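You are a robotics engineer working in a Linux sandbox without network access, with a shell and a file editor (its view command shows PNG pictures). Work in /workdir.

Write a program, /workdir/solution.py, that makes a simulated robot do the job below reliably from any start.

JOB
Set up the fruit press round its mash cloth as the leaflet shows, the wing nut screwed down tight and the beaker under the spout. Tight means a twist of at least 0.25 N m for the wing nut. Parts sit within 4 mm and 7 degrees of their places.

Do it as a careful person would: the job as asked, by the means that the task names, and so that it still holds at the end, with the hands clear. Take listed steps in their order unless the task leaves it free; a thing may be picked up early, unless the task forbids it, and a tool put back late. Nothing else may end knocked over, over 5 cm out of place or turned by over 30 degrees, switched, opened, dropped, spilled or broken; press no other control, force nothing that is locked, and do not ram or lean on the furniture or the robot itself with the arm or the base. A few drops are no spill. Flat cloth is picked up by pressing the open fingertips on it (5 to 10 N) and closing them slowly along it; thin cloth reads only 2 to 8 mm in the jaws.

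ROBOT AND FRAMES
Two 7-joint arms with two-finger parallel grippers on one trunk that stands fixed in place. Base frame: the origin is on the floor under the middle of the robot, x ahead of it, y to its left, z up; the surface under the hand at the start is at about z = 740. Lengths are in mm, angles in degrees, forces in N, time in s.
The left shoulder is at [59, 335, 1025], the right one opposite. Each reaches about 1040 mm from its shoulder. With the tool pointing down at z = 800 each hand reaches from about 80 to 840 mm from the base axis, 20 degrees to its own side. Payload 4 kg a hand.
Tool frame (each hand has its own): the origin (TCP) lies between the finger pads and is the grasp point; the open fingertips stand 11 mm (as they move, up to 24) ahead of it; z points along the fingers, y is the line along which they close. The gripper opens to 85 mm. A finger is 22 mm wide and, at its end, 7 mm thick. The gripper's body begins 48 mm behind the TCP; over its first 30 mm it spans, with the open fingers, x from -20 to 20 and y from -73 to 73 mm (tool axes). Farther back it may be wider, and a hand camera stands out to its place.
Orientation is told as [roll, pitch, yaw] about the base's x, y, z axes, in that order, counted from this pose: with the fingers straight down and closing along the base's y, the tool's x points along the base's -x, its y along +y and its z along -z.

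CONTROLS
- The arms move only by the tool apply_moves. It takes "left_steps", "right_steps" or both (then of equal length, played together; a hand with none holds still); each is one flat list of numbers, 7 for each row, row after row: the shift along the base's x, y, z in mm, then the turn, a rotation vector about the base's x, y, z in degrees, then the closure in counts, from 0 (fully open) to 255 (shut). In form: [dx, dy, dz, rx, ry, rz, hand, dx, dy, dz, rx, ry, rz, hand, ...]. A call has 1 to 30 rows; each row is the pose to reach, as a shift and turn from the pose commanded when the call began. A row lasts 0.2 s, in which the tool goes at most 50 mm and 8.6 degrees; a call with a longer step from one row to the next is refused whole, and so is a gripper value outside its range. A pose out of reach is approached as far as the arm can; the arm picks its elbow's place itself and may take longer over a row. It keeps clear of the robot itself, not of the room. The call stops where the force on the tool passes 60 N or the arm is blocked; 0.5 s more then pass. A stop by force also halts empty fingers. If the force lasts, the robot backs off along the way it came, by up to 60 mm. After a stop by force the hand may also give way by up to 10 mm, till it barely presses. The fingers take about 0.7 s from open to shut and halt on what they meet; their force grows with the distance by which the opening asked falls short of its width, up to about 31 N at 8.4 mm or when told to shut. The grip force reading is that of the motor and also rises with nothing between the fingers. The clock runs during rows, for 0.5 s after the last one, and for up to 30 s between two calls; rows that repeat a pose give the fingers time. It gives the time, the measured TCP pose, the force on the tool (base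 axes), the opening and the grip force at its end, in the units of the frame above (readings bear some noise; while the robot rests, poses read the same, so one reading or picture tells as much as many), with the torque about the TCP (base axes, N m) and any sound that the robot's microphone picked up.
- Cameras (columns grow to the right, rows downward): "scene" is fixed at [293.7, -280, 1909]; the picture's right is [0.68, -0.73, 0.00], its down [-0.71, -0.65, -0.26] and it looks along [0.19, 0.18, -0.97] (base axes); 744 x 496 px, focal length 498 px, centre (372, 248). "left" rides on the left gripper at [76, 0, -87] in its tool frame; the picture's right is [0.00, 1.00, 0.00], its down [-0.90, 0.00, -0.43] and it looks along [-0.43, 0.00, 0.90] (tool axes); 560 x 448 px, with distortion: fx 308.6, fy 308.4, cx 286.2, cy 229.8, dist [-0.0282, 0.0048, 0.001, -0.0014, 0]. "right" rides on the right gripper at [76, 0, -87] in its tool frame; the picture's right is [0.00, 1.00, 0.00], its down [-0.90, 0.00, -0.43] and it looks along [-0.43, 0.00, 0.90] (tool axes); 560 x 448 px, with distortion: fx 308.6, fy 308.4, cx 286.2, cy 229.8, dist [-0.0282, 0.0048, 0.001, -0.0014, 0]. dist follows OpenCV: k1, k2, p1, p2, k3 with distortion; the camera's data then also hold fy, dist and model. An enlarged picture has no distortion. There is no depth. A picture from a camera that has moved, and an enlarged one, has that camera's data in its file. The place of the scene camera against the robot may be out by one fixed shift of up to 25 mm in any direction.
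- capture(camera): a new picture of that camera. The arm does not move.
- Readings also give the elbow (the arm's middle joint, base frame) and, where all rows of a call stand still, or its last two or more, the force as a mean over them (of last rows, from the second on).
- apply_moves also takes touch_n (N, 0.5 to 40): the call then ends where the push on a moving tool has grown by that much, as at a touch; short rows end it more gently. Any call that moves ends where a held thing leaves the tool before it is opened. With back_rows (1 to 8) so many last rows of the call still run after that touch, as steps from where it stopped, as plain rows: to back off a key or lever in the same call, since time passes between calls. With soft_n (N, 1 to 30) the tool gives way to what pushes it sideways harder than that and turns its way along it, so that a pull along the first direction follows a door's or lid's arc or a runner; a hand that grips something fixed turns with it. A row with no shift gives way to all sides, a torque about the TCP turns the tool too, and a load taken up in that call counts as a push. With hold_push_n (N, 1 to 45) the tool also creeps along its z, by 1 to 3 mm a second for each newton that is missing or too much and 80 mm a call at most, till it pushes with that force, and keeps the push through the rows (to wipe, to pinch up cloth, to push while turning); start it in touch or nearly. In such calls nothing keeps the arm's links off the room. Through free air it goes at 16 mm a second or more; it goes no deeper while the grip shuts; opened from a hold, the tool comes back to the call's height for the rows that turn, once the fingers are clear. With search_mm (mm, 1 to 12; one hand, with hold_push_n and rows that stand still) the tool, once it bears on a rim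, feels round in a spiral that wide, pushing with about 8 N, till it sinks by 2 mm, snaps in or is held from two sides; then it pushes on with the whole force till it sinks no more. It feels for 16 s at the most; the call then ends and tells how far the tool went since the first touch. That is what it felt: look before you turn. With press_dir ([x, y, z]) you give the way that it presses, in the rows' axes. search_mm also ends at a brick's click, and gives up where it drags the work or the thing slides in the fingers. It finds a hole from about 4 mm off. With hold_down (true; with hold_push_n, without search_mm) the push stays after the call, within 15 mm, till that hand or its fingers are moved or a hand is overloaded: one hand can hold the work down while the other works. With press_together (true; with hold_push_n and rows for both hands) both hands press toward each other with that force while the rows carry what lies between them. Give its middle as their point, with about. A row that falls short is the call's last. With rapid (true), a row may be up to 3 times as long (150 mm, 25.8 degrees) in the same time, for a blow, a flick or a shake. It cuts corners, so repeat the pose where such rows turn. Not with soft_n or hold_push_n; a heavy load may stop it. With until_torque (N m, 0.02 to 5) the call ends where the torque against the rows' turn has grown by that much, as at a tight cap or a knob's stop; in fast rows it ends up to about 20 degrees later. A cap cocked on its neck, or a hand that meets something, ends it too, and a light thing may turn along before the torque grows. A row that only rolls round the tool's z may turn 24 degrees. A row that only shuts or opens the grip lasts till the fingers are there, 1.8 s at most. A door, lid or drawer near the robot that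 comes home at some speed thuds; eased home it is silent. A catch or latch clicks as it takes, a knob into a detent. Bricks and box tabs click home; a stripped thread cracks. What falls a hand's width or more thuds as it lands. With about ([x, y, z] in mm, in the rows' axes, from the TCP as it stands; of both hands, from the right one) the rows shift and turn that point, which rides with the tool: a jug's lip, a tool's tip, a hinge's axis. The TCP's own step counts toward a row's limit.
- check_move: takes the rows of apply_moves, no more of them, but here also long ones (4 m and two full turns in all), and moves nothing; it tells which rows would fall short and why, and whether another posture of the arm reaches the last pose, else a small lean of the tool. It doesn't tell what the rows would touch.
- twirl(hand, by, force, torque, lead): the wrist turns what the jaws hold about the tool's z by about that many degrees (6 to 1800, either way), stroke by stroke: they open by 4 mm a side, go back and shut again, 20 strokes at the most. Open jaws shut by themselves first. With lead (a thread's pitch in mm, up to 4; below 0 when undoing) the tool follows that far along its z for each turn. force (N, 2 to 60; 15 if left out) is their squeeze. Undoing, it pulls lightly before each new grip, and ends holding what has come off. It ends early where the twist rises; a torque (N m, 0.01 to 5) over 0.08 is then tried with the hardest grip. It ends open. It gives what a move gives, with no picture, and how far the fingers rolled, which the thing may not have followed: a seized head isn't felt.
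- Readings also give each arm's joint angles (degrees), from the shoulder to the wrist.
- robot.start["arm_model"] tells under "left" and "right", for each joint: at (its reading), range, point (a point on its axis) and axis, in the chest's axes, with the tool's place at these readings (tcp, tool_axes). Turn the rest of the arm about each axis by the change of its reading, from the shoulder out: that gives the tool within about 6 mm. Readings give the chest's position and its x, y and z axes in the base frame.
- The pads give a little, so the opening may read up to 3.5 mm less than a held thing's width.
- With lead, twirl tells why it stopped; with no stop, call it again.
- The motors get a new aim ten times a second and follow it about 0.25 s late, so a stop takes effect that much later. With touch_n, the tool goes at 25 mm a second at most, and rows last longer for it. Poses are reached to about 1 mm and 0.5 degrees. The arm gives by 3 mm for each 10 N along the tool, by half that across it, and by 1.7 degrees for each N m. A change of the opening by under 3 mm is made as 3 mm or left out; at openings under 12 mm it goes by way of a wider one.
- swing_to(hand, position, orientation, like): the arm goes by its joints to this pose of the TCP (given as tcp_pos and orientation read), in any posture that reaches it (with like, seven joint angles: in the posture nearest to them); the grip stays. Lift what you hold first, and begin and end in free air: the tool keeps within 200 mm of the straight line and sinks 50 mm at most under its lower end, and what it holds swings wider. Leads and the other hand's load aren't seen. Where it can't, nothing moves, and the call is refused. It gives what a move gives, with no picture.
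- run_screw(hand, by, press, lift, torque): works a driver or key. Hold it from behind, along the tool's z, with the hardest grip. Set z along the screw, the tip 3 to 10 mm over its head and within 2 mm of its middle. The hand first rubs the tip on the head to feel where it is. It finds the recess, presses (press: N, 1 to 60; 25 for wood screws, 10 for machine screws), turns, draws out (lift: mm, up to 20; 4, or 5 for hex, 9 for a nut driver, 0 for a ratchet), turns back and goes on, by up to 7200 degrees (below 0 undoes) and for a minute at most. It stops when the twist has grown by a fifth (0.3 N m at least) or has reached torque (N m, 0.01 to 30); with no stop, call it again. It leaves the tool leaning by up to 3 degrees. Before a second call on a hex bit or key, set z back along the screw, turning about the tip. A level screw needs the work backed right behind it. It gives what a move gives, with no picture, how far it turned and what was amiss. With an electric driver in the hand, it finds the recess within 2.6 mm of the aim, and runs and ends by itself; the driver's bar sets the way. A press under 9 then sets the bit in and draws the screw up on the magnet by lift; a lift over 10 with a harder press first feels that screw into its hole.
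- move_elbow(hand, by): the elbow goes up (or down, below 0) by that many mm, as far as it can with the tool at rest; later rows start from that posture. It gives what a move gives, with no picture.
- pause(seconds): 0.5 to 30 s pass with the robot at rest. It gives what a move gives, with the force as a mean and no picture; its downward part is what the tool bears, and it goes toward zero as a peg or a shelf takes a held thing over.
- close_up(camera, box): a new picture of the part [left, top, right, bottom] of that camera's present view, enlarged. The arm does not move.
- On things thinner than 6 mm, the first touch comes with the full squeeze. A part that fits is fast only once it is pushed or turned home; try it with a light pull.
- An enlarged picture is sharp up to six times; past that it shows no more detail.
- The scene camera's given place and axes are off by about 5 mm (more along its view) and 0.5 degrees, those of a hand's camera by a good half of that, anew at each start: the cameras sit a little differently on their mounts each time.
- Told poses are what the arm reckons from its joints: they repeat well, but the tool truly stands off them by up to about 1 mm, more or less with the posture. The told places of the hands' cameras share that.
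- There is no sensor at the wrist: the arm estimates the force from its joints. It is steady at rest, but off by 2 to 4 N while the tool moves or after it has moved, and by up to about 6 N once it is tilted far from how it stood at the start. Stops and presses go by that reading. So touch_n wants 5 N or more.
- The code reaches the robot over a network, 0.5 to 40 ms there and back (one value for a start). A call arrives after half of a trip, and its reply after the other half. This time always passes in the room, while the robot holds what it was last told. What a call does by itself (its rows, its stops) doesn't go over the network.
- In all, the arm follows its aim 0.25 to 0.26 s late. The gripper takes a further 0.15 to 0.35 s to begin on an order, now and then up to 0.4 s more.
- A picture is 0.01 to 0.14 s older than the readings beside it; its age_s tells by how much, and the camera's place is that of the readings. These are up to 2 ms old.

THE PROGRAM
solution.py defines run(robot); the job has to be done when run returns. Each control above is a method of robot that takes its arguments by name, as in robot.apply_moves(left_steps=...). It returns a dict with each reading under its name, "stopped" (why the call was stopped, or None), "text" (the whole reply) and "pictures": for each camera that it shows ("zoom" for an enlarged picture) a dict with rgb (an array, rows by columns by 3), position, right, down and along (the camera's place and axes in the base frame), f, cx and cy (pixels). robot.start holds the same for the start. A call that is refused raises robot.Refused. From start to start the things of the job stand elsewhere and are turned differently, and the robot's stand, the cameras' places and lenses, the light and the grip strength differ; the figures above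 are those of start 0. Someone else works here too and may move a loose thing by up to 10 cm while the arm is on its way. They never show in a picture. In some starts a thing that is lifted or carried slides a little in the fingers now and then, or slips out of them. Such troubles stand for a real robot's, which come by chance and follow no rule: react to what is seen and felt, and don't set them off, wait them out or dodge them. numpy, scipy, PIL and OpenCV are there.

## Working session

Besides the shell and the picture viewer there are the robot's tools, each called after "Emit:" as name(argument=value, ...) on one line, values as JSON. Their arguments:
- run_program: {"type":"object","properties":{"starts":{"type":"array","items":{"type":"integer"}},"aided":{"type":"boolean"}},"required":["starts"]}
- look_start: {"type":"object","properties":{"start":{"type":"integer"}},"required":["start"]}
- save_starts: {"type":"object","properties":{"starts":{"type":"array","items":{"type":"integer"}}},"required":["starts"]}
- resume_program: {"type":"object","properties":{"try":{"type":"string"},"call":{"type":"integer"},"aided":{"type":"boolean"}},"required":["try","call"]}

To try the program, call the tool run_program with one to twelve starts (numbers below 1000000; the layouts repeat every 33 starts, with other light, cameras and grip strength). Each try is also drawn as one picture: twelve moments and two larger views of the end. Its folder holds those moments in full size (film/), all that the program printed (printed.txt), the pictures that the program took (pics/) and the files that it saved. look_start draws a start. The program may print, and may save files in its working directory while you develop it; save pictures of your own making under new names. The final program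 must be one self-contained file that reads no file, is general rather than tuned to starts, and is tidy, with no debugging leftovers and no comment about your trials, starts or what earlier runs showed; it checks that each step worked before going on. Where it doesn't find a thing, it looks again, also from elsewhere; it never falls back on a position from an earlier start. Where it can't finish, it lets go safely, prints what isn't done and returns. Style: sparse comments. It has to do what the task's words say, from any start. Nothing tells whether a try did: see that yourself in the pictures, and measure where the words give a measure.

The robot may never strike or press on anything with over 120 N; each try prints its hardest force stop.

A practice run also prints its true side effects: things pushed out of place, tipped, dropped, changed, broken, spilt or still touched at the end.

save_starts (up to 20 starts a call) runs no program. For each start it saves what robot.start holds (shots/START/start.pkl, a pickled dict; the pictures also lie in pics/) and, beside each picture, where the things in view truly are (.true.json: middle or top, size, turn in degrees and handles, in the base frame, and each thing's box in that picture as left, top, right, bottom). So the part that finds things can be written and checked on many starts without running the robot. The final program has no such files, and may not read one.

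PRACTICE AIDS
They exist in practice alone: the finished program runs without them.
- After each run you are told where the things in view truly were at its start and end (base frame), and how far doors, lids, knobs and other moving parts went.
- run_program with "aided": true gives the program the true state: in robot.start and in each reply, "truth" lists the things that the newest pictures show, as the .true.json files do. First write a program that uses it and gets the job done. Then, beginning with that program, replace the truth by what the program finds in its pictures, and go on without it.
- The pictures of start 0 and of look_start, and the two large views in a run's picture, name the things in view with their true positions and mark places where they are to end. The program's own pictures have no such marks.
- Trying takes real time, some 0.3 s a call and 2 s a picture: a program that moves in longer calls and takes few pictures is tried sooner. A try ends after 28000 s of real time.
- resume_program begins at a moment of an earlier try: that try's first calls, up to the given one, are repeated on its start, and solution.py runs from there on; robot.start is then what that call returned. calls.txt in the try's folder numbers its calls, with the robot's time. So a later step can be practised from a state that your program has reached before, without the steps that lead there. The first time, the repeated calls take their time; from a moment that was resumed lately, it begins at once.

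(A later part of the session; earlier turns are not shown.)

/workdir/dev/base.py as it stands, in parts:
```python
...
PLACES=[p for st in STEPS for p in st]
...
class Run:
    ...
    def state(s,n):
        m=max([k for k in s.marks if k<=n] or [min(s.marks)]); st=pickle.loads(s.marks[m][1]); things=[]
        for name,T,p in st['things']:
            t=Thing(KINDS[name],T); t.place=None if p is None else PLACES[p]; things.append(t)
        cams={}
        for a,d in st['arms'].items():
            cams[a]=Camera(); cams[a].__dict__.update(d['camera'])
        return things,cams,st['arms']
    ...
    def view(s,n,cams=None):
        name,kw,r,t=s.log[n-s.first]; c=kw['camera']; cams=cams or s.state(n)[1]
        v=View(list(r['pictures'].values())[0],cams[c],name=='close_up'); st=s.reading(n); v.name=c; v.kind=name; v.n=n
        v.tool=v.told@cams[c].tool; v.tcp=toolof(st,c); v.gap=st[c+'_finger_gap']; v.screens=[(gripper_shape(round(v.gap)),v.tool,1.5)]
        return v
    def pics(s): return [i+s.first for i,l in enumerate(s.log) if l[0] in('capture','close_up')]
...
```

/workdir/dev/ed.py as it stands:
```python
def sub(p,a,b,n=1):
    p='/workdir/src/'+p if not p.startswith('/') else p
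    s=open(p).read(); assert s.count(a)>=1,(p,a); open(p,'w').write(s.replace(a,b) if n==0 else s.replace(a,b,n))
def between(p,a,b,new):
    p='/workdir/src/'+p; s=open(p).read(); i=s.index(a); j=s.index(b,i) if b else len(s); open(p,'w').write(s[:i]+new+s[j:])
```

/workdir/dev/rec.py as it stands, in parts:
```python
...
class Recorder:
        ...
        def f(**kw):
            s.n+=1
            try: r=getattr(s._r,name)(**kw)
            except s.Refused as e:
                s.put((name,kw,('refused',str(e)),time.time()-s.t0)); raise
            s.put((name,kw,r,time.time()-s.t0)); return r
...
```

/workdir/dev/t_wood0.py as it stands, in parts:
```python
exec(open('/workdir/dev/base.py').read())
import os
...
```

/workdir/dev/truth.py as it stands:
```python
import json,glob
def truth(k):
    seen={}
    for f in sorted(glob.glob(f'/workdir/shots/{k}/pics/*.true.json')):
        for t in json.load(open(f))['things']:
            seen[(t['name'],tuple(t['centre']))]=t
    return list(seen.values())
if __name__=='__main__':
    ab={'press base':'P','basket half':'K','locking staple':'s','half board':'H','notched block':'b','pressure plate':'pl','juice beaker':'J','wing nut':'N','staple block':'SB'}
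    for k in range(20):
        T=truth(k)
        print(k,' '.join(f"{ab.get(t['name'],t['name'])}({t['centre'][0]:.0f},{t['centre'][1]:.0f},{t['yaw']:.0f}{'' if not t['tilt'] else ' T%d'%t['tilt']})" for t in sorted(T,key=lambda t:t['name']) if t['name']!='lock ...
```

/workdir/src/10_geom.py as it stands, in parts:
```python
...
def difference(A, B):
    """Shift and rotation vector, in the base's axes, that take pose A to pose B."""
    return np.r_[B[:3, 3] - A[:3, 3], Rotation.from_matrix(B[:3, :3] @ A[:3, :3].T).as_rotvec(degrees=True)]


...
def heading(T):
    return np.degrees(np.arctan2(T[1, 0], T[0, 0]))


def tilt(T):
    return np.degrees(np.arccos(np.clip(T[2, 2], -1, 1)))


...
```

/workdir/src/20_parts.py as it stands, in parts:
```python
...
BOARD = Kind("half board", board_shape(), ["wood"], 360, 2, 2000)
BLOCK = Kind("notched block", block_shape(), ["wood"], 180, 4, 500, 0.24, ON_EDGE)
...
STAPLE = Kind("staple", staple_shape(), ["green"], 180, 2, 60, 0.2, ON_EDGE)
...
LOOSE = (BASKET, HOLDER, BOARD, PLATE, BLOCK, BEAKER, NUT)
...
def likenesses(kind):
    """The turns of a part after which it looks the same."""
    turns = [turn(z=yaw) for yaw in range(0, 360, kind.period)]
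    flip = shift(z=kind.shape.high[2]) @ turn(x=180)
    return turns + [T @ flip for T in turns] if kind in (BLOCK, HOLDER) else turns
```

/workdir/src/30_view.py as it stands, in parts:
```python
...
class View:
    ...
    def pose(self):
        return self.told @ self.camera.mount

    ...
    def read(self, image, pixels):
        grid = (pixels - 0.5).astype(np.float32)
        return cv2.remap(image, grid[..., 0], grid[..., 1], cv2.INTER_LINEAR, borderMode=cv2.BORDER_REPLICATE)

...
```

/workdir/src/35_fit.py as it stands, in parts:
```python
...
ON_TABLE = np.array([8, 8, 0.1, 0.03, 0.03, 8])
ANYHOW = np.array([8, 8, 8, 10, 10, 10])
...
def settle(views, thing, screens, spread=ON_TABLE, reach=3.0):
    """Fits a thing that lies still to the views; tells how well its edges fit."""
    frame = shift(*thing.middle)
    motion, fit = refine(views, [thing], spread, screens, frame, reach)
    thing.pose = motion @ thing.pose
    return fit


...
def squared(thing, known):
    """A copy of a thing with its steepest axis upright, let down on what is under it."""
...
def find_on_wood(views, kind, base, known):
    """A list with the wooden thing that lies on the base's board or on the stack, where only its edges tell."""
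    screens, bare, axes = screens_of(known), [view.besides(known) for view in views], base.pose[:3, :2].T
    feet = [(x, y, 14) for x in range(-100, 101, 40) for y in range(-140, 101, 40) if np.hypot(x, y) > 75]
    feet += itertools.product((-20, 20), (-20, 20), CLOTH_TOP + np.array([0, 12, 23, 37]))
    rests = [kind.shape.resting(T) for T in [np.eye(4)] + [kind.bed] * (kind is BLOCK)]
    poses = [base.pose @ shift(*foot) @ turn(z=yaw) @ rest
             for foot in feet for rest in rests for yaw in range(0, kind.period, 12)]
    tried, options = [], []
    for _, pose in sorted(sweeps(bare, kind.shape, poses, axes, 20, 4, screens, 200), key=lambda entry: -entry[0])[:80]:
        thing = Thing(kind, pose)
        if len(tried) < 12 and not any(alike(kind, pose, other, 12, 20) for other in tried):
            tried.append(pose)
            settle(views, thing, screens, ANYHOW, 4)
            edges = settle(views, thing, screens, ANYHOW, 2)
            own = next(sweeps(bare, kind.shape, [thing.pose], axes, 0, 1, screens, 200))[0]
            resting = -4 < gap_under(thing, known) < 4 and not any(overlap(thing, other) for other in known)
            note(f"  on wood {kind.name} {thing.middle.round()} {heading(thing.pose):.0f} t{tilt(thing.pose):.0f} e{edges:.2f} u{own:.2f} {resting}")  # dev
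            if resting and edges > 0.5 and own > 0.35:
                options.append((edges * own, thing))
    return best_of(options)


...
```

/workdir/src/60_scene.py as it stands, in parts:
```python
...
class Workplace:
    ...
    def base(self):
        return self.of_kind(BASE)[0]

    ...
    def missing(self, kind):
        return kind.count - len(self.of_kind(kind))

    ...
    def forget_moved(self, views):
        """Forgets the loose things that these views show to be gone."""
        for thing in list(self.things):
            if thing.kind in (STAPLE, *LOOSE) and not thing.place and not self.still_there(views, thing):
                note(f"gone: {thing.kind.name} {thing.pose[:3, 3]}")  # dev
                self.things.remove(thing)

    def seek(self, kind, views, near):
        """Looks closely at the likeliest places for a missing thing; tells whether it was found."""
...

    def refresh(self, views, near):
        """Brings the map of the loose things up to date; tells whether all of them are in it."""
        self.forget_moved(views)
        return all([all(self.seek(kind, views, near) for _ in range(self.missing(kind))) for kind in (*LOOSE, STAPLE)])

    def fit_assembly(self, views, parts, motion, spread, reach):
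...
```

```bash
cd /workdir; cat /tmp/cases.txt | paste - - - - -; cat > dev/t_wood.py <<'EOF'
exec(open('/workdir/dev/base.py').read())
import os
lines=[]
def note(*a): lines.append(' '.join(map(str,a)))
cases=[l.split() for l in open('/tmp/cases.txt')]
part=int(sys.argv[1]); seen=set()
for k,(d,m,n) in enumerate(cases):
    if (d,n) in seen: continue
    seen.add((d,n))
    if len(seen)%2!=part: continue
    m=int(m)
    try:
        R=Run(d); things,cams,arms=R.state(m); held=[a['load'] for a in arms.values()]
        later=[x for x in R.marks if x>m]
        things=[t for k,t in enumerate(things) if k not in held]
        V=[R.view(p) for p in [p for p in R.pics() if p>m][:5]]; base=things[0]
        V=[v for v in V if not v.enlarged]
    except Exception as e:
        print(d,m,'?',repr(e)[:60]); continue
    placed=sorted([t for t in things if t.place and t.kind in (BOARD,BLOCK)],key=lambda t:PLACES.index(t.place))
    kind=placed[-1].kind if placed else BOARD
    for gone in [None]+placed[-1:]:
        known=[t for t in things if t is not gone]; lines.clear(); t0=time.time()
        F=find_on_wood(V,kind,base,known)
        best=sorted(lines,key=lambda l:-float(l.split(' u')[1][:4])*float(l.split(' e')[1][:4]))[:2]
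        print(d,m,n,kind.name,'hidden' if gone else 'none  ','%.0fs'%(time.time()-t0),'FOUND' if F else '-', [min((difference(F[0].pose@s,gone.pose) for s in likenesses(kind)),key=np.linalg.norm).round(1)] if F and gone else '', [b.split(kind.name)[1] for b in best],flush=True)
EOF
export OMP_NUM_THREADS=1; (timeout 560 python dev/t_wood.py 0 > /tmp/w0.txt 2>&1 &) ; timeout 560 python dev/t_wood.py 1 > /tmp/w1.txt 2>&1; cat /tmp/w0.txt /tmp/w1.txt
```

```text
030_start11 318 5	030_start11 367 6	030_start11 423 6	030_start11 469 7	030_start11 531 8
030_start11 675 9	030_start11 791 9	030_start11 904 9	030_start12 170 4	030_start12 217 5
030_start12 338 5	030_start12 499 8	030_start12 546 9	030_start12 594 10	031_start1 213 4
031_start1 266 5	031_start1 311 6	031_start1 355 7	031_start1 407 8	031_start1 434 8
031_start1 496 9	031_start1 547 10	031_start1 577 10	031_start14 272 5	031_start14 337 7
031_start14 375 7	031_start14 452 9	031_start14 500 10	031_start16 208 4	031_start16 312 7
031_start16 400 10	031_start17 276 4	031_start17 317 5	031_start17 445 10	031_start8 182 5
031_start8 260 6	031_start8 278 6	031_start8 285 6	033_start34 321 5	033_start34 391 7
033_start41 245 9	033_start42 212 5	033_start42 337 9	037_start40 191 7	037_start40 279 10
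043_start48 176 6	043_start48 203 6	043_start51 148 5	043_start52 157 5	043_start52 246 8
043_start52 295 9	043_start57 156 5	043_start57 282 9	044_start104 259 6	044_start104 329 7
044_start104 433 7	044_start104 606 9	044_start104 713 9	044_start104 810 9	044_start104 916 9
044_start104 1022 9	044_start105 239 9			
030_start11 367 6 half board none   32s -  [' [534.  -7. 899.] -92 t10 e0.36 u0.19 False', ' [539.  16. 917.] 136 t4 e0.35 u0.19 False']
030_start11 367 6 half board hidden 28s FOUND [array([-2.2, -0.2,  0.3,  0.3,  0.4,  0.1])] [' [558. -28. 900.] -89 t1 e0.75 u0.47 True', ' [558. -20. 901.] 91 t0 e0.54 u0.35 False']
030_start11 531 8 notched block none   24s -  [' [561.  -0. 904.] 87 t100 e0.32 u0.17 False', ' [559.   5. 910.] 109 t6 e0.29 u0.15 False']
030_start11 531 8 notched block hidden 24s FOUND [array([ 0.3, -0.4, -0.7,  0.1,  0.9,  0.1])] [' [581.   2. 918.] 90 t1 e0.63 u0.35 True', ' [583.   1. 915.] 90 t79 e0.42 u0.36 True']
030_start12 170 4 half board none   36s -  [' [499.  90. 765.] 101 t7 e0.39 u0.40 False', ' [502.  90. 766.] 82 t4 e0.34 u0.36 False']
030_start12 499 8 notched block none   25s -  [' [568. -24. 913.] -84 t94 e0.42 u0.18 False', ' [565. -28. 929.] -84 t93 e0.42 u0.17 False']
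030_start12 499 8 notched block hidden 26s FOUND [array([ 1.2,  0.4, -0.7, -0.9,  0.1, -0.2])] [' [570. -25. 919.] -84 t1 e0.78 u0.45 True', ' [571. -25. 918.] -85 t101 e0.52 u0.39 True']
030_start12 594 10 notched block none   24s -  [' [562.  -8. 899.] 45 t9 e0.36 u0.18 False', ' [585. -45. 933.] 35 t87 e0.36 u0.15 False']
030_start12 594 10 notched block hidden 22s -  [' [591.   1. 934.] 5 t1 e0.71 u0.33 True', ' [591.   2. 933.] 3 t105 e0.41 u0.32 True']
031_start1 266 5 half board none   34s -  [' [695.  35. 897.] 168 t3 e0.46 u0.26 False', ' [691.  25. 940.] 167 t4 e0.30 u0.16 False']
031_start1 266 5 half board hidden 32s FOUND [array([-0.3, -0.7,  0.9, -0. ,  0.7, -0.2])] [' [689.  34. 900.] 167 t1 e0.66 u0.44 True', ' [696.  33. 899.] -13 t1 e0.50 u0.35 False']
031_start1 355 7 notched block none   23s -  [' [695.  49. 902.] -107 t76 e0.41 u0.14 False', ' [688.  44. 931.] -110 t95 e0.35 u0.15 False']
031_start1 355 7 notched block hidden 22s FOUND [array([-0.3, -0. , -0.3, -0.5,  0.2, -0.2])] [' [711.   4. 918.] 167 t1 e0.67 u0.38 True', ' [711.   5. 919.] 167 t81 e0.42 u0.33 True']
031_start1 496 9 notched block none   25s -  [' [696.  14. 912.] -144 t4 e0.36 u0.16 False', ' [718.  34. 912.] 170 t90 e0.32 u0.18 False']
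031_start1 496 9 notched block hidden 24s FOUND [array([-0.4, -0.9,  0.6,  0.3,  0.8, -0. ])] [' [741.  23. 931.] -103 t1 e0.63 u0.39 True', ' [740.  23. 933.] -101 t97 e0.41 u0.28 True']
031_start14 272 5 half board none   29s -  [' [632.  56. 897.] -90 t5 e0.47 u0.26 False', ' [628.  99. 908.] 104 t5 e0.32 u0.23 False']
031_start14 272 5 half board hidden 27s FOUND [array([ 0.3,  0.1, -0.1, -1. ,  0.4, -0.1])] [' [631.  51. 900.] -90 t1 e0.61 u0.38 True', ' [629.  54. 906.] -91 t5 e0.42 u0.36 True']
031_start14 452 9 notched block none   27s -  [' [617. 107. 906.] 3 t8 e0.36 u0.19 False', ' [628.  58. 930.] -4 t87 e0.37 u0.14 False']
031_start14 452 9 notched block hidden 26s FOUND [array([-0.2, -0.8, -0.2, -0.3,  0.2, -0.2])] [' [631.  56. 932.] 0 t0 e0.69 u0.40 True', ' [631.  55. 931.] 2 t88 e0.36 u0.26 True']
031_start16 208 4 half board none   31s -  [' [ 636. -114.  913.] -153 t7 e0.31 u0.26 False', ' [ 636. -107.  902.] -166 t5 e0.30 u0.25 False']
030_start11 318 5 half board none   33s -  [' [557.  20. 898.] 94 t5 e0.28 u0.23 False', ' [567.  27. 918.] 67 t4 e0.31 u0.18 True']
030_start11 318 5 half board hidden 29s -  [' [558. -28. 900.] -89 t1 e0.44 u0.30 True', ' [559. -24. 909.] -88 t11 e0.42 u0.29 True']
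030_start11 469 7 notched block none   22s -  [' [539.  -2. 906.] 113 t95 e0.36 u0.18 False', ' [541. -17. 910.] -138 t5 e0.40 u0.15 False']
030_start11 469 7 notched block hidden 22s FOUND [array([ 0.2,  0.2,  0.4,  0.2, -0.1,  0.1])] [' [534.   1. 917.] 91 t0 e0.84 u0.41 True', ' [536.   1. 915.] 90 t79 e0.52 u0.36 False']
030_start11 675 9 notched block none   23s -  [' [558.   0. 916.] 91 t99 e0.37 u0.18 False', ' [558.  -2. 906.] 95 t8 e0.36 u0.17 False']
030_start11 675 9 notched block hidden 22s -  [' [558.  26. 931.] -179 t1 e0.70 u0.30 True', ' [566.  29. 918.] 179 t80 e0.38 u0.20 False']
030_start12 217 5 half board none   38s -  [' [499.  91. 767.] 86 t2 e0.35 u0.39 True', ' [495.  89. 764.] 108 t6 e0.33 u0.37 False']
030_start12 217 5 half board hidden 39s FOUND [array([ 0.7, -0.5, -1.5, -0.3, -0.5, -0.1])] [' [596. -51. 902.] -85 t1 e0.65 u0.49 True', ' [596. -51. 902.] -85 t1 e0.65 u0.48 True']
030_start12 546 9 notched block none   24s -  [' [577.   4. 902.] 44 t2 e0.37 u0.20 False', ' [583. -34. 903.] 48 t3 e0.47 u0.14 False']
030_start12 546 9 notched block hidden 23s -  [' [596. -47. 934.] 6 t1 e0.66 u0.34 True', ' [597. -47. 932.] 3 t87 e0.44 u0.25 True']
031_start1 213 4 half board none   30s -  [' [695.  16. 926.] -148 t4 e0.29 u0.22 True', ' [711.   6. 908.] -110 t8 e0.27 u0.23 False']
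031_start1 311 6 half board none   29s -  [' [686.  21. 897.] 167 t5 e0.48 u0.12 False', ' [706.  37. 923.] 154 t7 e0.30 u0.16 False']
031_start1 311 6 half board hidden 29s FOUND [array([ 0.3, -0.8, -0. ,  0.3, -1.6,  0.6])] [' [743.  21. 900.] -14 t2 e0.59 u0.37 True', ' [739.  21. 914.] -13 t10 e0.44 u0.26 True']
031_start1 407 8 notched block none   27s -  [' [711.  43. 907.] -63 t84 e0.40 u0.20 False', ' [696.  30. 934.] 163 t93 e0.31 u0.17 False']
031_start1 407 8 notched block hidden 24s FOUND [array([ 0.8, -1.1,  0.1, -2. , -1. , -0.3])] [' [722.  52. 918.] 167 t2 e0.64 u0.40 True', ' [722.  52. 918.] 167 t2 e0.64 u0.40 True']
031_start1 547 10 notched block none   20s -  [' [700.  20. 920.] -148 t7 e0.41 u0.17 False', ' [692.  29. 934.] -136 t93 e0.36 u0.16 False']
031_start1 547 10 notched block hidden 20s FOUND [array([-0.5, -1.1,  0. , -0. ,  0.2, -0.1])] [' [741.  23. 931.] -103 t1 e0.66 u0.38 True', ' [740.  23. 933.] -100 t92 e0.43 u0.28 True']
031_start14 337 7 notched block none   26s -  [' [627.  80. 897.] -90 t6 e0.41 u0.25 False', ' [609.  59. 913.] 74 t84 e0.31 u0.17 False']
031_start14 337 7 notched block hidden 27s FOUND [array([-0.2, -0.3,  0.1, -0. ,  0.5, -0.1])] [' [607.  80. 917.] -90 t0 e0.77 u0.55 True', ' [607.  80. 917.] -90 t0 e0.77 u0.55 True']
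031_start14 500 10 notched block none   22s -  [' [619. 101. 929.] -5 t98 e0.40 u0.15 False', ' [604.  80. 927.] -64 t98 e0.32 u0.15 False']
031_start14 500 10 notched block hidden 22s FOUND [array([ 0.3, -0.4, -0.2, -0.5,  0.3, -0.1])] [' [631. 104. 932.] -0 t1 e0.72 u0.37 True', ' [631. 104. 929.] -2 t99 e0.39 u0.26 False']
```

```bash
cd /workdir; sed -i 's/edges > 0.5 and own > 0.35/edges > 0.5 and own > 0.28/' src/35_fit.py; grep -n "MARK\|SEEK\|FOUND\|SETBACK\|===" runs/044_start104/notes.txt | sed -n 20,80p | cut -c1-190
```

```text
194:[115] === detour basket half left cost 3.4 width 7 lean 29 clock 256.2
205:[129] MARK lower
208:[132] MARK step
209:[132] === basket half left cost 0.9 width 7 lean 24 clock 306.8
224:[149] MARK lower
230:[153] MARK step
231:[153] === staple right cost 0.8 width 30 lean 8 clock 340.0
249:[175] MARK lower
255:[180] MARK step
256:[180] === staple right cost 1.7 width 30 lean 16 clock 373.8
273:[201] MARK lower
279:[206] MARK step
280:[206] === half board right cost 1.5 width 14 lean 8 clock 403.1
295:[222] MARK lower
301:[226] MARK step
302:[226] === half board left cost 1.5 width 14 lean 8 clock 437.2
319:[244] MARK lower
325:[248] MARK step
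326:[248] === lower block left cost 0.9 width 14 lean 12 clock 476.9
334:[259] SETBACK the arm was stopped: stopped in row 6 (left hand): the held thing left the tool; the commanded pose is now the measured one
335:[259] MARK recover
359:[280] SEEK notched block at [ 429.11 -179.31  744.65] in 3 views: [array([ 427.91, -178.62,  744.11]), array([ 490.64, -137.31,  866.17])]
377:[280] FOUND notched block [ 428.91 -177.62  747.04] 69 t90
378:[280] MARK step
379:[280] === detour notched block right cost 5.7 width 80 lean 30 clock 550.7
389:[294] MARK lower
392:[297] MARK step
393:[297] === lower block right cost 0.8 width 14 lean 4 clock 595.6
409:[315] MARK lower
415:[319] MARK step
416:[319] === lower block right cost 1.2 width 14 lean 16 clock 639.5
423:[329] SETBACK the arm was stopped: stopped in row 17 (right hand): the held thing left the tool; the commanded pose is now the measured one
424:[329] MARK recover
440:[347] SEEK notched block at [ 658.26 -166.46  741.63] in 3 views: [array([ 658.44, -163.14,  750.  ])]
474:[356] SEEK notched block at [704.61 -44.38 886.17] in 3 views: [array([645.18, -47.12, 966.89]), array([739.9 , -30.87, 750.  ])]
509:[356] SEEK notched block at [752.68   8.22 781.16] in 0 views: []
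529:[380] SEEK notched block at [ 636.38 -161.52  797.09] in 3 views: [array([ 655.67, -162.5 ,  759.11])]
557:[389] SEEK notched block at [633.39 -61.7  804.25] in 3 views: [array([668.78, -88.61, 875.79]), array([639.14, -24.26, 962.86])]
597:[398] SEEK notched block at [726.39 -23.98 857.61] in 3 views: [array([664.22, -10.16, 896.84]), array([690.21, -77.89, 886.38])]
648:[423] SEEK notched block at [ 655.26 -164.01  762.16] in 3 views: [array([ 657.8 , -163.06,  750.  ])]
670:[431] SEEK notched block at [628.06 -87.95 949.65] in 3 views: [array([ 652.22, -161.77,  775.22]), array([630.4 , -33.77, 999.62])]
686:[431] FOUND notched block [ 642.27 -155.26  799.68] 131 t78
687:[431] MARK step
688:[431] === detour notched block right cost 0.6 width 20 lean 19 clock 983.0
691:[433] SETBACK the notched block is not where it was
692:[433] MARK recover
710:[446] SEEK notched block at [755.09   9.57 775.23] in 0 views: []
716:[454] SEEK notched block at [689.46 -29.13 916.77] in 3 views: [array([ 684.38, -107.22,  839.37]), array([645.73, -44.41, 974.15])]
775:[461] SEEK notched block at [ 631.16 -131.28  928.96] in 3 views: [array([ 657.69, -167.6 ,  750.  ]), array([ 594.04, -131.13,  965.25])]
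792:[461] FOUND notched block [ 639.54 -160.06  787.45] 147 t74
815:[486] SEEK notched block at [ 654.05 -162.59  766.02] in 3 views: [array([ 658.55, -162.73,  750.  ])]
834:[494] SEEK notched block at [707.49 -54.06 893.73] in 3 views: [array([666.59, -46.37, 945.38]), array([ 709.16, -108.18,  750.  ])]
882:[500] SEEK notched block at [594.25  -9.35 876.07] in 3 views: [array([582.68, -18.17, 904.6 ]), array([550.85,  60.65, 750.  ])]
928:[526] SEEK notched block at [ 654.59 -162.94  769.8 ] in 3 views: [array([ 658.57, -162.92,  750.  ])]
945:[533] SEEK notched block at [557.88 -46.73 866.63] in 3 views: [array([632.26, -28.88, 953.67]), array([580.24, -77.03, 848.93])]
972:[540] SEEK notched block at [ 586.97 -168.03  750.  ] in 3 views: [array([ 657.3 , -162.86,  758.81]), array([593.73, -84.44, 901.01])]
1005:[540] MARK step
1006:[540] === lower block right cost 0.9 width 14 lean 8 clock 1388.6
1024:[555] MARK lower
1030:[559] MARK lower
1036:[563] MARK lower
```

```bash
cd /workdir; cat > /tmp/t2.py <<'EOF'
exec(open('/workdir/dev/base.py').read())
R=Run('044_start104')
things,cams,arms=R.state(329); held=[a['load'] for a in arms.values()]; things=[t for k,t in enumerate(things) if k not in held]
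P=R.pics(); base=things[0]
print([p for p in P if 329<p<425])
for lo,hi in ((329,341),(356,374),(398,417)):
    V=[R.view(p) for p in P if lo<p<=hi]; t0=time.time(); print(lo,len(V))
    F=find_on_wood(V,BLOCK,base,things); print('->',[(f.middle,tilt(f.pose)) for f in F],time.time()-t0)
EOF
python /tmp/t2.py
```

```text
[332, 334, 336, 338, 340, 343, 345, 347, 351, 353, 356, 359, 361, 363, 365, 368, 370, 372, 374, 376, 378, 380, 383, 386, 389, 393, 395, 398, 401, 403, 405, 408, 411, 413, 415, 417, 419, 421, 423]
329 5
  on wood notched block [ 675. -147.  763.] 33 t95 e0.64 u0.41 True
  on wood notched block [ 674. -147.  767.] 35 t12 e0.45 u0.32 True
  on wood notched block [ 635. -144.  758.] -58 t9 e0.35 u0.24 False
  on wood notched block [ 631. -139.  762.] -52 t90 e0.40 u0.27 False
  on wood notched block [635. -80. 932.] 5 t5 e0.32 u0.15 False
  on wood notched block [630. -81. 932.] 2 t97 e0.28 u0.14 False
  on wood notched block [621. -42. 916.] -95 t88 e0.38 u0.18 False
  on wood notched block [621. -33. 908.] -45 t4 e0.36 u0.19 False
  on wood notched block [622. -58. 910.] 41 t2 e0.38 u0.16 False
  on wood notched block [ 680. -151.  751.] 17 t93 e0.34 u0.25 False
  on wood notched block [619. -50. 911.] -93 t10 e0.44 u0.12 False
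  on wood notched block [612. -51. 929.] -93 t94 e0.34 u0.13 False
-> [(array([ 675.22, -146.74,  763.09]), np.float64(84.89272269531509))] 31.712887048721313
356 8
  on wood notched block [ 676. -147.  760.] 33 t90 e0.70 u0.45 False
  on wood notched block [653. -74. 936.] 2 t8 e0.33 u0.14 True
  on wood notched block [648. -74. 931.] 0 t84 e0.35 u0.14 False
  on wood notched block [655. -43. 935.] -47 t2 e0.26 u0.15 True
  on wood notched block [656. -28. 935.] -9 t4 e0.31 u0.15 True
  on wood notched block [ 676. -147.  761.] 33 t2 e0.49 u0.33 False
  on wood notched block [648. -19. 905.] -8 t76 e0.38 u0.23 False
  on wood notched block [657. -28. 933.] -7 t77 e0.32 u0.16 False
  on wood notched block [631. -18. 936.] -21 t3 e0.29 u0.14 True
  on wood notched block [643.  -9. 930.] -23 t94 e0.28 u0.14 False
  on wood notched block [659. -50. 936.] 27 t5 e0.31 u0.12 True
  on wood notched block [659. -42. 930.] -47 t91 e0.28 u0.14 False
-> [] 33.028931617736816
398 8
  on wood notched block [614. -43. 923.] -92 t3 e0.70 u0.25 False
  on wood notched block [613. -43. 925.] -94 t1 e0.71 u0.22 False
  on wood notched block [614. -41. 917.] 72 t78 e0.41 u0.21 False
  on wood notched block [659. -45. 929.] -9 t86 e0.43 u0.09 False
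  on wood notched block [617. -51. 922.] 79 t95 e0.35 u0.14 False
  on wood notched block [633. -10. 936.] -9 t11 e0.34 u0.16 True
  on wood notched block [647.  -3. 906.] -25 t77 e0.35 u0.13 False
  on wood notched block [647.  -9. 937.] -8 t7 e0.32 u0.15 True
  on wood notched block [611. -60. 913.] -11 t5 e0.39 u0.14 False
  on wood notched block [640. -42. 934.] -78 t96 e0.30 u0.15 False
  on wood notched block [616. -43. 940.] -89 t7 e0.39 u0.16 True
  on wood notched block [629. -70. 917.] 12 t93 e0.42 u0.17 False
-> [] 30.086344003677368
```

```bash
cd /workdir; cat > /tmp/ed2.py <<'EOF'
exec(open('/workdir/dev/ed.py').read())
sub('35_fit.py','''            settle(views, thing, screens, ANYHOW, 4)
            edges = settle(views, thing, screens, ANYHOW, 2)
            own =''','''            settle(views, thing, screens, ANYHOW, 4)
            square = squared(thing, known)
            aslant = np.linalg.norm(difference(thing.pose, square.pose)[3:]) > 8
            thing, spread = (thing, ANYHOW) if aslant else (square, ON_TABLE)
            edges = settle(views, thing, screens, spread, 2)
            own =''')
sub('60_scene.py','''    def refresh(self, views, near):
        """Brings the map of the loose things up to date; tells whether all of them are in it."""
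        self.forget_moved(views)
        return all([all(self.seek(kind, views, near) for _ in range(self.missing(kind))) for kind in (*LOOSE, STAPLE)])
''','''    def seek_on_wood(self, kind, views):
        found = find_on_wood(views, kind, self.base, self.solid_things) if kind in (BOARD, BLOCK) else []
        for thing in found:  # dev
            note(f"FOUND on wood {kind.name} {thing.middle} {heading(thing.pose):.0f} t{tilt(thing.pose):.0f}")  # dev
        self.things += found
        return bool(found)

    def refresh(self, views, near):
        """Brings the map of the loose things up to date; tells whether all of them are in it."""
        self.forget_moved(views)
        return all([all(self.seek_on_wood(kind, views) or self.seek(kind, views, near)
                        for _ in range(self.missing(kind))) for kind in (*LOOSE, STAPLE)])
''')
EOF
python /tmp/ed2.py; python /tmp/t2.py | grep -v "e0.[234]"; cat src/40_plan.py
```

```text
[332, 334, 336, 338, 340, 343, 345, 347, 351, 353, 356, 359, 361, 363, 365, 368, 370, 372, 374, 376, 378, 380, 383, 386, 389, 393, 395, 398, 401, 403, 405, 408, 411, 413, 415, 417, 419, 421, 423]
329 5
  on wood notched block [ 676. -147.  761.] 33 t90 e0.66 u0.48 True
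-> [(array([ 675.93, -147.16,  761.1 ]), np.float64(89.99998348587678))] 29.810015201568604
356 8
  on wood notched block [ 676. -147.  761.] 33 t90 e0.69 u0.45 True
-> [(array([ 675.67, -147.46,  761.05]), np.float64(89.99990375420286))] 31.589303970336914
398 8
  on wood notched block [610. -42. 929.] -94 t0 e0.59 u0.19 False
-> [] 30.448484897613525
# ---------------------------------------------------------------- grips

class Grip:
    """A way to pinch a part: the tool's pose in the part's frame."""

    def __init__(self, pose, width, cost):
        self.pose, self.width, self.cost = pose, width, cost


def pinches(frame, width, face, anchors, cost=0.0, widest=None, by_corner=False):
    """Grips that close along the frame's y on a face (x0, x1, z0, z1), leaning every way about that line.

    With widest, the pads cover no more than that of the face's top edge, evenly about its middle.
    With by_corner, a corner of the pads reaches to the anchor, as it must for a part that lies flat.
    """
    x0, x1, z0, z1 = face
    spots = np.stack(np.meshgrid(np.linspace(x0, x1, 25), [0.0], np.linspace(z0, z1, 11)), -1).reshape(-1, 3)
    pad = np.mgrid[-11:11.1:0.5, 0:1, -37:0.1:0.5].reshape(3, -1).T
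    area = (x1 - x0) * (z1 - z0)
    leans, bites = (range(24, 91, 6), [0]) if by_corner else (range(-176, 180, 8), (-1, 2, 5, 8))
    for (x, z), lean, bite in itertools.product(anchors, leans, bites):
        tip = shift(x, 0, z) @ turn(y=lean) @ turn(y=180) @ shift(-11 * by_corner, 0, bite)
        if widest:
            covered = apply(tip, pad)
            covered = covered[covered[:, 2] < z1, 0]
            if not len(covered) or np.ptp(covered) > widest or abs(lean) > 70:
                continue
            tip = shift(-(covered.min() + covered.max()) / 2) @ tip
        local = apply(inverse(tip), spots)
        held = ((np.abs(local[:, 0]) < 11) & (local[:, 2] < 0) & (local[:, 2] > -37)).mean() * area / min(area, 280)
        for flip in (0, 180) if held > (0.18 if by_corner else 0.35) else ():
            yield Grip(frame @ tip @ turn(z=flip) @ shift(z=-fingertip(width)), width,
                       cost + 3 * max(1 - held, 0) ** 2 + abs(x) / 90)


@functools.lru_cache(maxsize=None)
def grips_of(kind, toppled):
    """The usual grips, and with toppled also those that turn a part over."""
    across, along = turn(z=90), (0, 12, -12, 22, -22, 29, -29)

    def stave(k):
        return turn(z=25.2 * k) @ shift(59.9) @ across

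    usual = {
        BASKET: [(stave(k), 7, (-10, 10, 70, 92), [(0, 83), (0, 91)], 0.25 * k * k, 29) for k in range(-2, 3)],
        BOARD: [(shift(NOTCH) @ across, 14, (-40, 40, 12, 25), [(x, 19) for x in along])],
        BLOCK: [(np.eye(4), 14, (-40, 40, 1.5, 18.5), [(x, 11) for x in along]),
                (across, 80, (-7, 7, 0, 20), [(0, 10)], 2.5)],
        PLATE: [(np.eye(4), 30, (-1, 1, 9, 20), [(0, 13)])],
        NUT: [(turn(z=yaw), 27.2, (-1, 1, 2, 18), [(0, 9)], abs(yaw) / 35) for yaw in (0, 25, -25)],
        STAPLE: [(across, 30, (-3, 3, 3, 16), [(0, 9)]), (np.eye(4), 6, (-15, 15, 4, 16), [(0, 10)], 0.8)],
        BEAKER: [(np.eye(4), 50, (-1, 1, 26, 49), [(0, 33), (6, 33), (-6, 33)]),
                 (shift(y=22.4), 7, (-8, 8, 36, 52), [(0, 42)], 2.0, 29)]}
    turning = {
        BASKET: [(stave(3 * k), 7, (-10, 10, 28, 68), [(4 * k, 48)]) for k in (1, -1)]
        + [(stave(2.1 * k), 8.5, (-15, 15, 70, 92), [(0, z) for z in (83, 85, 88)], 0.5, 33) for k in (1, -1)]
        + [(shift(10, 78 * k, LUG_TOP - 5.4) @ ON_EDGE, 10.8, (-8, 8, -6, 6), [(-2, 0), (2, 0)], 1.0) for k in (1, -1)],
        BLOCK: [(across, 80, (-7, 7, 0, 20), [(-5, z) for z in (9, 13, 17, 21)], 0, None, True),
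                (shift(z=10) @ ON_EDGE, 20, (-14, 14, -7, 7), [(0, 0), (6, 1), (-6, 1)])],
        NUT: [(shift(z=9) @ ON_EDGE, 18, (-8, 8, -13, 13), [(0, 0)]),
              (across, 79, (-4, 4, 24.5, 27), [(0, 25.7)]),
              (across, 79, (-4, 4, 24.5, 27), [(-0.5, 25.7), (-2, 25.7), (-2, 33)], 0, None, True)],
        STAPLE: [(end @ across, 30, (-3, 3, 0, 16), [(-1.5, z) for z in (7, 9, 11, 13, 19)], 0, None, True)
                 for end in (np.eye(4), shift(z=16) @ turn(x=180))]
        + [(shift(z=-3) @ ON_EDGE, 38, (-12, 12, -2, 2), [(0, 0.5)], 1.0)],
        BEAKER: [(across, 50, (-1, 1, 8, 44), [(0, 26)])]}
    families = usual[kind] + (turning.get(kind, []) if toppled else [])
    return [grip for family in families for grip in pinches(*family)]


# ---------------------------------------------------------------- clearance and routes

ROOMY = 20.0


def clearance(side, poses, balls, things):
    """For each tool pose, how far the balls it carries and the forearm stay from the things and the table."""
    poses = np.asarray(poses)
    points = balls[:, :3] @ poses[:, :3, :3].transpose(0, 2, 1) + poses[:, None, :3, 3]
    wrist = poses[:, :3, 3] - HAND_LENGTH * poses[:, :3, 2]
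    forearm = np.linspace(wrist, posture(side, poses)[4], 7, axis=1)
    points, radii = np.concatenate([points, forearm], 1), np.r_[balls[:, 3], np.full(7, 52.0)]
    x, y, z = np.moveaxis(points, 2, 0).astype(np.float32)
    gaps = np.minimum((z - radii).min(1) - TABLE, ROOMY)
    reach = (radii + ROOMY).astype(np.float32)
    for thing in things:
        corners = apply(thing.pose, thing.shape.corners).astype(np.float32)
        low, high = corners.min(0), corners.max(0)
        which, ball = np.nonzero((z < high[2] + reach) & (x > low[0] - reach) & (x < high[0] + reach)
                                 & (y > low[1] - reach) & (y < high[1] + reach))
        if len(which):
            distances = thing.shape.distance(apply(inverse(thing.pose), points[which, ball]))
            np.minimum.at(gaps, which, distances - radii[ball] - (10 if thing.kind is LEAFLET else 0))
    return gaps


def hand_balls(gap, load=None, in_hand=None):
    balls = gripper_balls(round(min(gap, OPEN)))
    if load is None:
        return balls
    points = apply(in_hand, load.points[::max(1, len(load.points) // 250)])
    return np.r_[balls, np.c_[points, np.zeros(len(points))]]


def within_reach(side, course):
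    """This course, drawn in toward the shoulder until the arm reaches it."""
    course = course.copy()
    inward = unit(SHOULDER[:2] * [1, side] - course[:2])
    while posture(side, from_course(side, course))[0][0] > 705 and course[0] > 300:
        course[:2] += 8 * inward
    return course


def headroom(poses, balls, dome):
    """How far the balls are above the height for travel, which rises to a wide dome over the press if one is given."""
    points = balls[:, :3] @ poses[:, :3, :3].transpose(0, 2, 1) + poses[:, None, :3, 3]
    away = np.inf if dome is None else np.linalg.norm(points[..., :2] - dome, axis=2) - balls[:, 3]
    return (points[..., 2] - balls[:, 3] - TABLE - np.interp(away, (125, 195, 250), (255, 185, 100))).min(1)


def plan_route(side, start, goal, balls, things, dome, rng):
    """Courses from start to goal that keep in reach, clear of the things and well above the table."""
    ends = from_course(side, [start, goal])
    end_gaps, end_strain = clearance(side, ends, balls, things), strain(side, ends, True).max()
    end_room = headroom(ends, balls, dome)

    def length(a, b):
        return np.abs((b - a) * [1, 1, 1, 1.5, 2, 2]).max(-1)

    @functools.lru_cache(maxsize=None)
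    def passable(i, j):
        poses = from_course(side, np.linspace(stops[i], stops[j], int(length(stops[i], stops[j]) / 12) + 2))
        if strain(side, poses, True).max() > max(1, end_strain + 0.02):
            return False
        away = poses[:, None, :3, 3] - ends[:, :3, 3]
        room = (end_room - 12 + 0.8 * np.linalg.norm(away[..., :2], axis=2)).min(1)
        if (headroom(poses, balls, dome) < np.minimum(room, 0)).any():
            return False
        need = np.minimum((end_gaps - 1.5 + 0.06 * np.linalg.norm(away, axis=2)).min(1), 18)
        return all((clearance(side, poses[k::4], balls, things) >= need[k::4]).all() for k in range(min(4, len(poses))))

    def above(course, z):
        return within_reach(side, np.r_[course[:2], max(course[2], z), course[3:]])

    def somewhere():
        share = rng.choice([0, 1, rng.uniform()])
        course = start + share * (goal - start) + rng.normal(0, [1, 1, 0, 0.2, 0.08, 0.08]) * rng.uniform(0, 150)
        course[3] = np.clip(course[3], min(start[3], goal[3], 70), max(start[3], goal[3], 290))
        course[4:] *= rng.choice([1, rng.uniform()])
        return above(course, rng.uniform(850, 1180))

    stops = [start, goal] + [above(course, z) for z in range(860, 1150, 35) for course in (start, goal)]
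    for extra in (0, 40, 160):
        stops += [somewhere() for _ in range(extra)]
        costs = length(np.array(stops)[:, None], np.array(stops)) + 60
        blocked = [k for k in range(2, len(stops)) if not passable(k, k)]
        costs[blocked] = costs[:, blocked] = np.inf
        for _ in range(600):
            before = dijkstra(costs, indices=1, return_predecessors=True)[1]
            if before[0] < 0:
                break
            route = [0]
            while route[-1] != 1:
                route.append(int(before[route[-1]]))
            barred = next((leg for leg in zip(route, route[1:]) if not passable(*sorted(leg))), None)
            if barred is None:
                route = np.array(stops)[route]
                return route[np.r_[True, length(route[:-1], route[1:]) > 0.01]]
            costs[barred] = costs[barred[::-1]] = np.inf
    return None


# ---------------------------------------------------------------- choosing how to take a part and put it down

LIFT = 45.0
PUSH = 60.0
HANDY = np.array([480.0, 0.0])


class Spot:
    """Where a part is to be put: poses that will do, the way in as shifts in the base frame, and what bears it."""

    def __init__(self, poses, way_in, entry=((0, 0, 0),), place=None, support=None):
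        self.on_support = inverse(support.pose) @ poses if support else np.asarray(poses)
        self.way_in = np.asarray(way_in, float)
        self.entry = np.r_[self.way_in[-1:], entry]
        self.place, self.support = place, support
        self.slack = 3.0 if support else 6.0

    @property
    def poses(self):
        return self.support.pose @ self.on_support if self.support else self.on_support

    def at_height(self, z):
        """The shift on the last stretch of the way in, at this height above the seat."""
        return np.array([*(np.interp(z, self.entry[::-1, 2], self.entry[::-1, k]) for k in (0, 1)), z])


def awkwardness(side, poses, shifts):
    """A cost for tool poses, also when shifted so; infinite where the arm should not try."""
    worst = np.max([strain(side, shift(*s) @ poses) for s in [(0, 0, 0), *shifts]], axis=0)
    lean = np.degrees(np.arccos(np.clip(-poses[..., 2, 2], -1, 1)))
    sight = poses[..., 2, :3] @ unit(LENS)
    cost = 1.8 * worst ** 2 + 1.5 * ramp(worst, 0.9, 1) + (lean / 55) ** 2 + 2 * ramp(-sight, -0.8, -0.3)
    return np.where((worst < 1) & (lean < 70) & (side * poses[..., 1, 3] > -400), cost, np.inf)


def tightness(gap):
    return np.where(gap > 1.2, 1.2 * (1 - np.minimum(gap, 6) / 6) ** 2, np.inf)


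def approach(side, tool, width, thing, others):
    """A cost for how tight it is to come round a part, the opening for that, and the direction to come from."""
    def room(way, gap, things):
        return clearance(side, [shift(*d * way) @ tool for d in (0, 12, 25, LIFT)], hand_balls(gap), things).min()

    options = []
    for gap, extra in ((min(width + 18, OPEN), 0), (min(width + 9, OPEN), 0.4)):
        options.append((tightness(room(UP, gap, others + [thing])) + extra, gap, UP))
        if options[-1][0] > 1 and thing.toppled:
            least = min(room(UP, gap, others), room(-tool[:3, 2], gap, others + [thing]))
            options.append((tightness(least) + extra + 0.5, gap, -tool[:3, 2]))
    return min(options, key=lambda option: option[0])


def ways_out(tool):
    return [unit(UP - tool[:3, 2]), -tool[:3, 2], UP, unit(UP - 3 * tool[:3, 2] * [1, 1, 0])]


def way_out(side, tool, gap, things):
    """The shift that takes the open hand away from a part, and the least clearance on the way."""
    options = []
    for way in ways_out(tool):
        path = np.array([shift(*(d * way)) @ tool for d in (3, 7, 11, 15, 20, 25, 31, 42, 58)])
        if strain(side, path, True).max() < 1:
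            gaps = clearance(side, path, hand_balls(gap), things)
            options.append((min(gaps.min(), 2.5) + 0.1 * np.minimum(gaps, 5).sum(), gaps.min(), 58 * way))
    return max(options, key=lambda option: option[0])[1:] if options else (-1.0, 58 * UP)


def put_cost(side, kind, grip, pose, spot, things):
    tool = pose @ grip.pose
    corners = np.r_[spot.way_in, [[0, 0, 0]]]
    path = [shift(*s) @ tool for a, b in zip(corners, corners[1:]) for s in np.linspace(a, b, 3)]
    gap = clearance(side, path, hand_balls(grip.width), things).min()
    if gap > 1.2:
        gap = min(gap, 2.5 + way_out(side, tool, grip.width + 2 * spot.slack, things + [Thing(kind, pose)])[0],
                  clearance(side, [tool], hand_balls(grip.width + 2 * spot.slack), things)[0] + 1)
    return tightness(gap)


def best_goal(side, kind, grip, spot, things, bound=np.inf):
    """The cost of putting a part down with this grip, and the index of the best of the spot's poses."""
    return cheapest(awkwardness(side, spot.poses @ grip.pose, spot.way_in), bound,
                    lambda js: clearance(side, spot.poses[js] @ grip.pose,
                                         hand_balls(grip.width + 2 * spot.slack), things) + 1,
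                    lambda j: put_cost(side, kind, grip, spot.poses[j], spot, things))


class Move:
    """A part, lying in the pose source, taken to a spot by one arm with one grip."""

    def __init__(self, cost, thing, side, grip, source, spot):
        self.cost, self.thing, self.side, self.grip, self.source, self.spot = cost, thing, side, grip, source, spot


def best_take(side, grip, thing, things):
    """The cost of taking a part with this grip, and the best of its like poses; kept while nothing moves."""
    known = thing.takes.setdefault(np.array([other.pose for other in things]).tobytes(), {})
    if (side, grip) not in known:
        sources = thing.pose @ np.array(likenesses(thing.kind))
        tools, others = sources @ grip.pose, [other for other in things if other is not thing]
        cost, index = cheapest(awkwardness(side, tools, [LIFT * UP]), np.inf,
                               lambda js: clearance(side, tools[js], hand_balls(grip.width + 9), others),
                               lambda j: approach(side, tools[j], grip.width, thing, others)[0])
        known[side, grip] = cost, sources[index or 0]
    return known[side, grip]


def choose_move(thing, spot, things, sides, bound=np.inf):
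    """The best way to bring a thing to a spot in one go, or None; sides maps each arm's side to an extra cost."""
    grips = grips_of(thing.kind, thing.toppled or Thing(thing.kind, spot.poses[0]).toppled)
    poses = np.array([grip.pose for grip in grips])
    sources = thing.pose @ np.array(likenesses(thing.kind))
    others = [other for other in things if other is not thing]
    downward = [((ends[:, 2, :3] @ poses[:, :3, 2].T) < -0.3).any(0) for ends in (sources, spot.poses)]
    queue = []
    for side, extra in sides.items():
        usable = np.flatnonzero(np.all(downward, axis=0))
        take = awkwardness(side, sources[:, None] @ poses[usable], [LIFT * UP]).min(0)
        usable, take = usable[np.isfinite(take)], take[np.isfinite(take)]
        put = awkwardness(side, spot.poses[:, None] @ poses[usable], spot.way_in).min(0)
        for k in np.flatnonzero(np.isfinite(put)):
            grip = grips[usable[k]]
            failures = sum(np.abs(difference(old, grip.pose)).max() < 10 for old in thing.bad_grips)
            cost = extra + grip.cost + 1.5 * failures
            queue.append((cost + take[k] + put[k], cost, side, grip))
    best = None
    for least, cost, side, grip in sorted(queue, key=lambda entry: entry[0]):
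        if least >= bound:
            break
        take, source = best_take(side, grip, thing, things)
        if cost + take < bound:
            cost += take + best_goal(side, thing.kind, grip, spot, others, bound - cost - take)[0]
            if cost < bound:
                best, bound = Move(cost, thing, side, grip, source, spot), cost - 0.1
    return best


def choose_way(thing, spots, things, sides, bound=np.inf):
    """The best move to any of these spots; the first is preferred."""
    best = None
    for spot in spots:
        best = choose_move(thing, spot, things, sides, min(bound, best.cost - 0.6 if best else np.inf)) or best
    return best


def cheapest(costs, bound, quick_gaps, full_cost):
    """The least sum under the bound of a known cost and one that is slow to find, and its index."""
    best = np.inf, None
    hopeful = np.flatnonzero(costs < bound)
    if len(hopeful):
        for least, index in sorted(zip(costs[hopeful] + tightness(quick_gaps(hopeful)), hopeful)):
            if least >= min(bound, best[0] - 0.1):
                break
            best = min(best, (costs[index] + full_cost(index), index), key=lambda entry: entry[0])
    return best


def outline_of(things):
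    """Opposite corners of a rectangle of table: that round all that stands on it, and a little to the sides."""
    corners = np.concatenate([apply(thing.pose, thing.shape.corners) for thing in things])
    feet = corners[corners[:, 2] < TABLE + 5, :2]
    return np.array([feet.min(0) - [0, 60], feet.max(0) + [0, 60]])


def overhang(table, points):
    """How far each point is outside the table's known outline."""
    return np.maximum(table[0] - points[..., :2], points[..., :2] - table[1]).max(-1)


def free_places(thing, things, table, count):
    """Places on the table, well apart, with room for this thing; the handiest first."""
    grid = np.mgrid[430:790:15, -570:571:15].reshape(2, -1).T
    taken = np.concatenate([apply(other.pose, other.shape.points[::3]) for other in things if other is not thing])
    size = np.linalg.norm((thing.shape.corners - thing.shape.middle)[:, :2], axis=1).max()
    room = np.where(overhang(table, grid) < -20 - size / 2, cKDTree(taken[:, :2]).query(grid)[0] - size, 0)
    costs = np.linalg.norm(grid - HANDY, axis=1) / 300 + 2 * (1 - ramp(room, 0, 50))
    places = []
    for k in np.argsort(costs):
        if room[k] > 8 and len(places) < count and all(np.linalg.norm(grid[k] - place) > 90 for place in places):
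            places.append(grid[k])
    return places


def choose_push(thing, things, table):
    """The arm, the pose of its shut fingers behind a part, and the shift that gives the part most room; or None."""
    others, points = [other for other in things if other is not thing], apply(thing.pose, thing.shape.points)
    firm = [other for other in others if other.place or other.kind not in (BLOCK, BOARD, PLATE, NUT)]
    foot = np.r_[thing.middle[:2], max(points[:, 2].min(), TABLE) + 3]
    poses = np.array([tool_pose(foot, yaw, lean) @ shift(11 * np.sign(lean), 0, -fingertip(0))
                      for yaw in range(0, 360, 20) for lean in range(-45, 46, 15)])

    def gaps(way, obstacles):
        return [min(other.shape.distance(apply(inverse(other.pose), points + d * way)).min() for other in obstacles)
                for d in (0, 6, 15, 30, 45, PUSH)]

    options = []
    for way in np.c_[arc(1, count=24), np.zeros(24)]:
        to_firm, to_all, goal = gaps(way, firm), gaps(way, others), foot + PUSH * way
        if min(to_firm) > min(to_firm[0], 0) - 1 and overhang(table, goal) < max(overhang(table, foot), -35):
            worth = min(to_all[-1], 30) / 15 - 2 * (min(to_all[1:]) < -1) - np.linalg.norm(goal[:2] - HANDY) / 60
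            in_line = np.abs((points - foot) @ np.cross(way, UP)) < 15
            starts = shift(*(((points - foot) @ way)[in_line].min() - 17) * way) @ poses
            stroke = (PUSH + 8) * way
            for side in SIDES.values():
                room = [clearance(side, raised(starts, z), hand_balls(0), things) for z in (0, 20, LIFT)]
                room += [clearance(side, shift(*s * stroke) @ starts, hand_balls(0), firm) for s in (0.3, 0.6, 1)]
                costs = awkwardness(side, starts, [LIFT * UP, stroke]) + tightness(np.min(room, axis=0)) - worth
                options.append((costs.min(), side, starts[costs.argmin()], stroke))
    cost, *push = min(options, key=lambda option: option[0], default=[np.inf])
    return push if np.isfinite(cost) else None


def joined(spots):
    """A list with one spot that has the poses of all these, whose ways in are the same."""
    return [Spot(np.concatenate([spot.poses for spot in spots]), first.way_in, support=first.support)
            for first in spots[:1]]


def choose_detour(thing, stops, spots, things, sides, bound=np.inf):
    """The first of two moves that bring a thing to one of the spots by way of one of the stops, or None."""
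    best, others = None, [other for other in things if other is not thing]
    for stop in stops:
        waiting = Thing(thing.kind, stop.poses[0])
        first = choose_move(thing, stop, things, sides, bound - 0.3)
        second = first and choose_way(waiting, spots, others + [waiting], dict.fromkeys(sides, 0), bound - first.cost)
        if second:
            best, bound = first, first.cost + second.cost - 0.2
    return best
```

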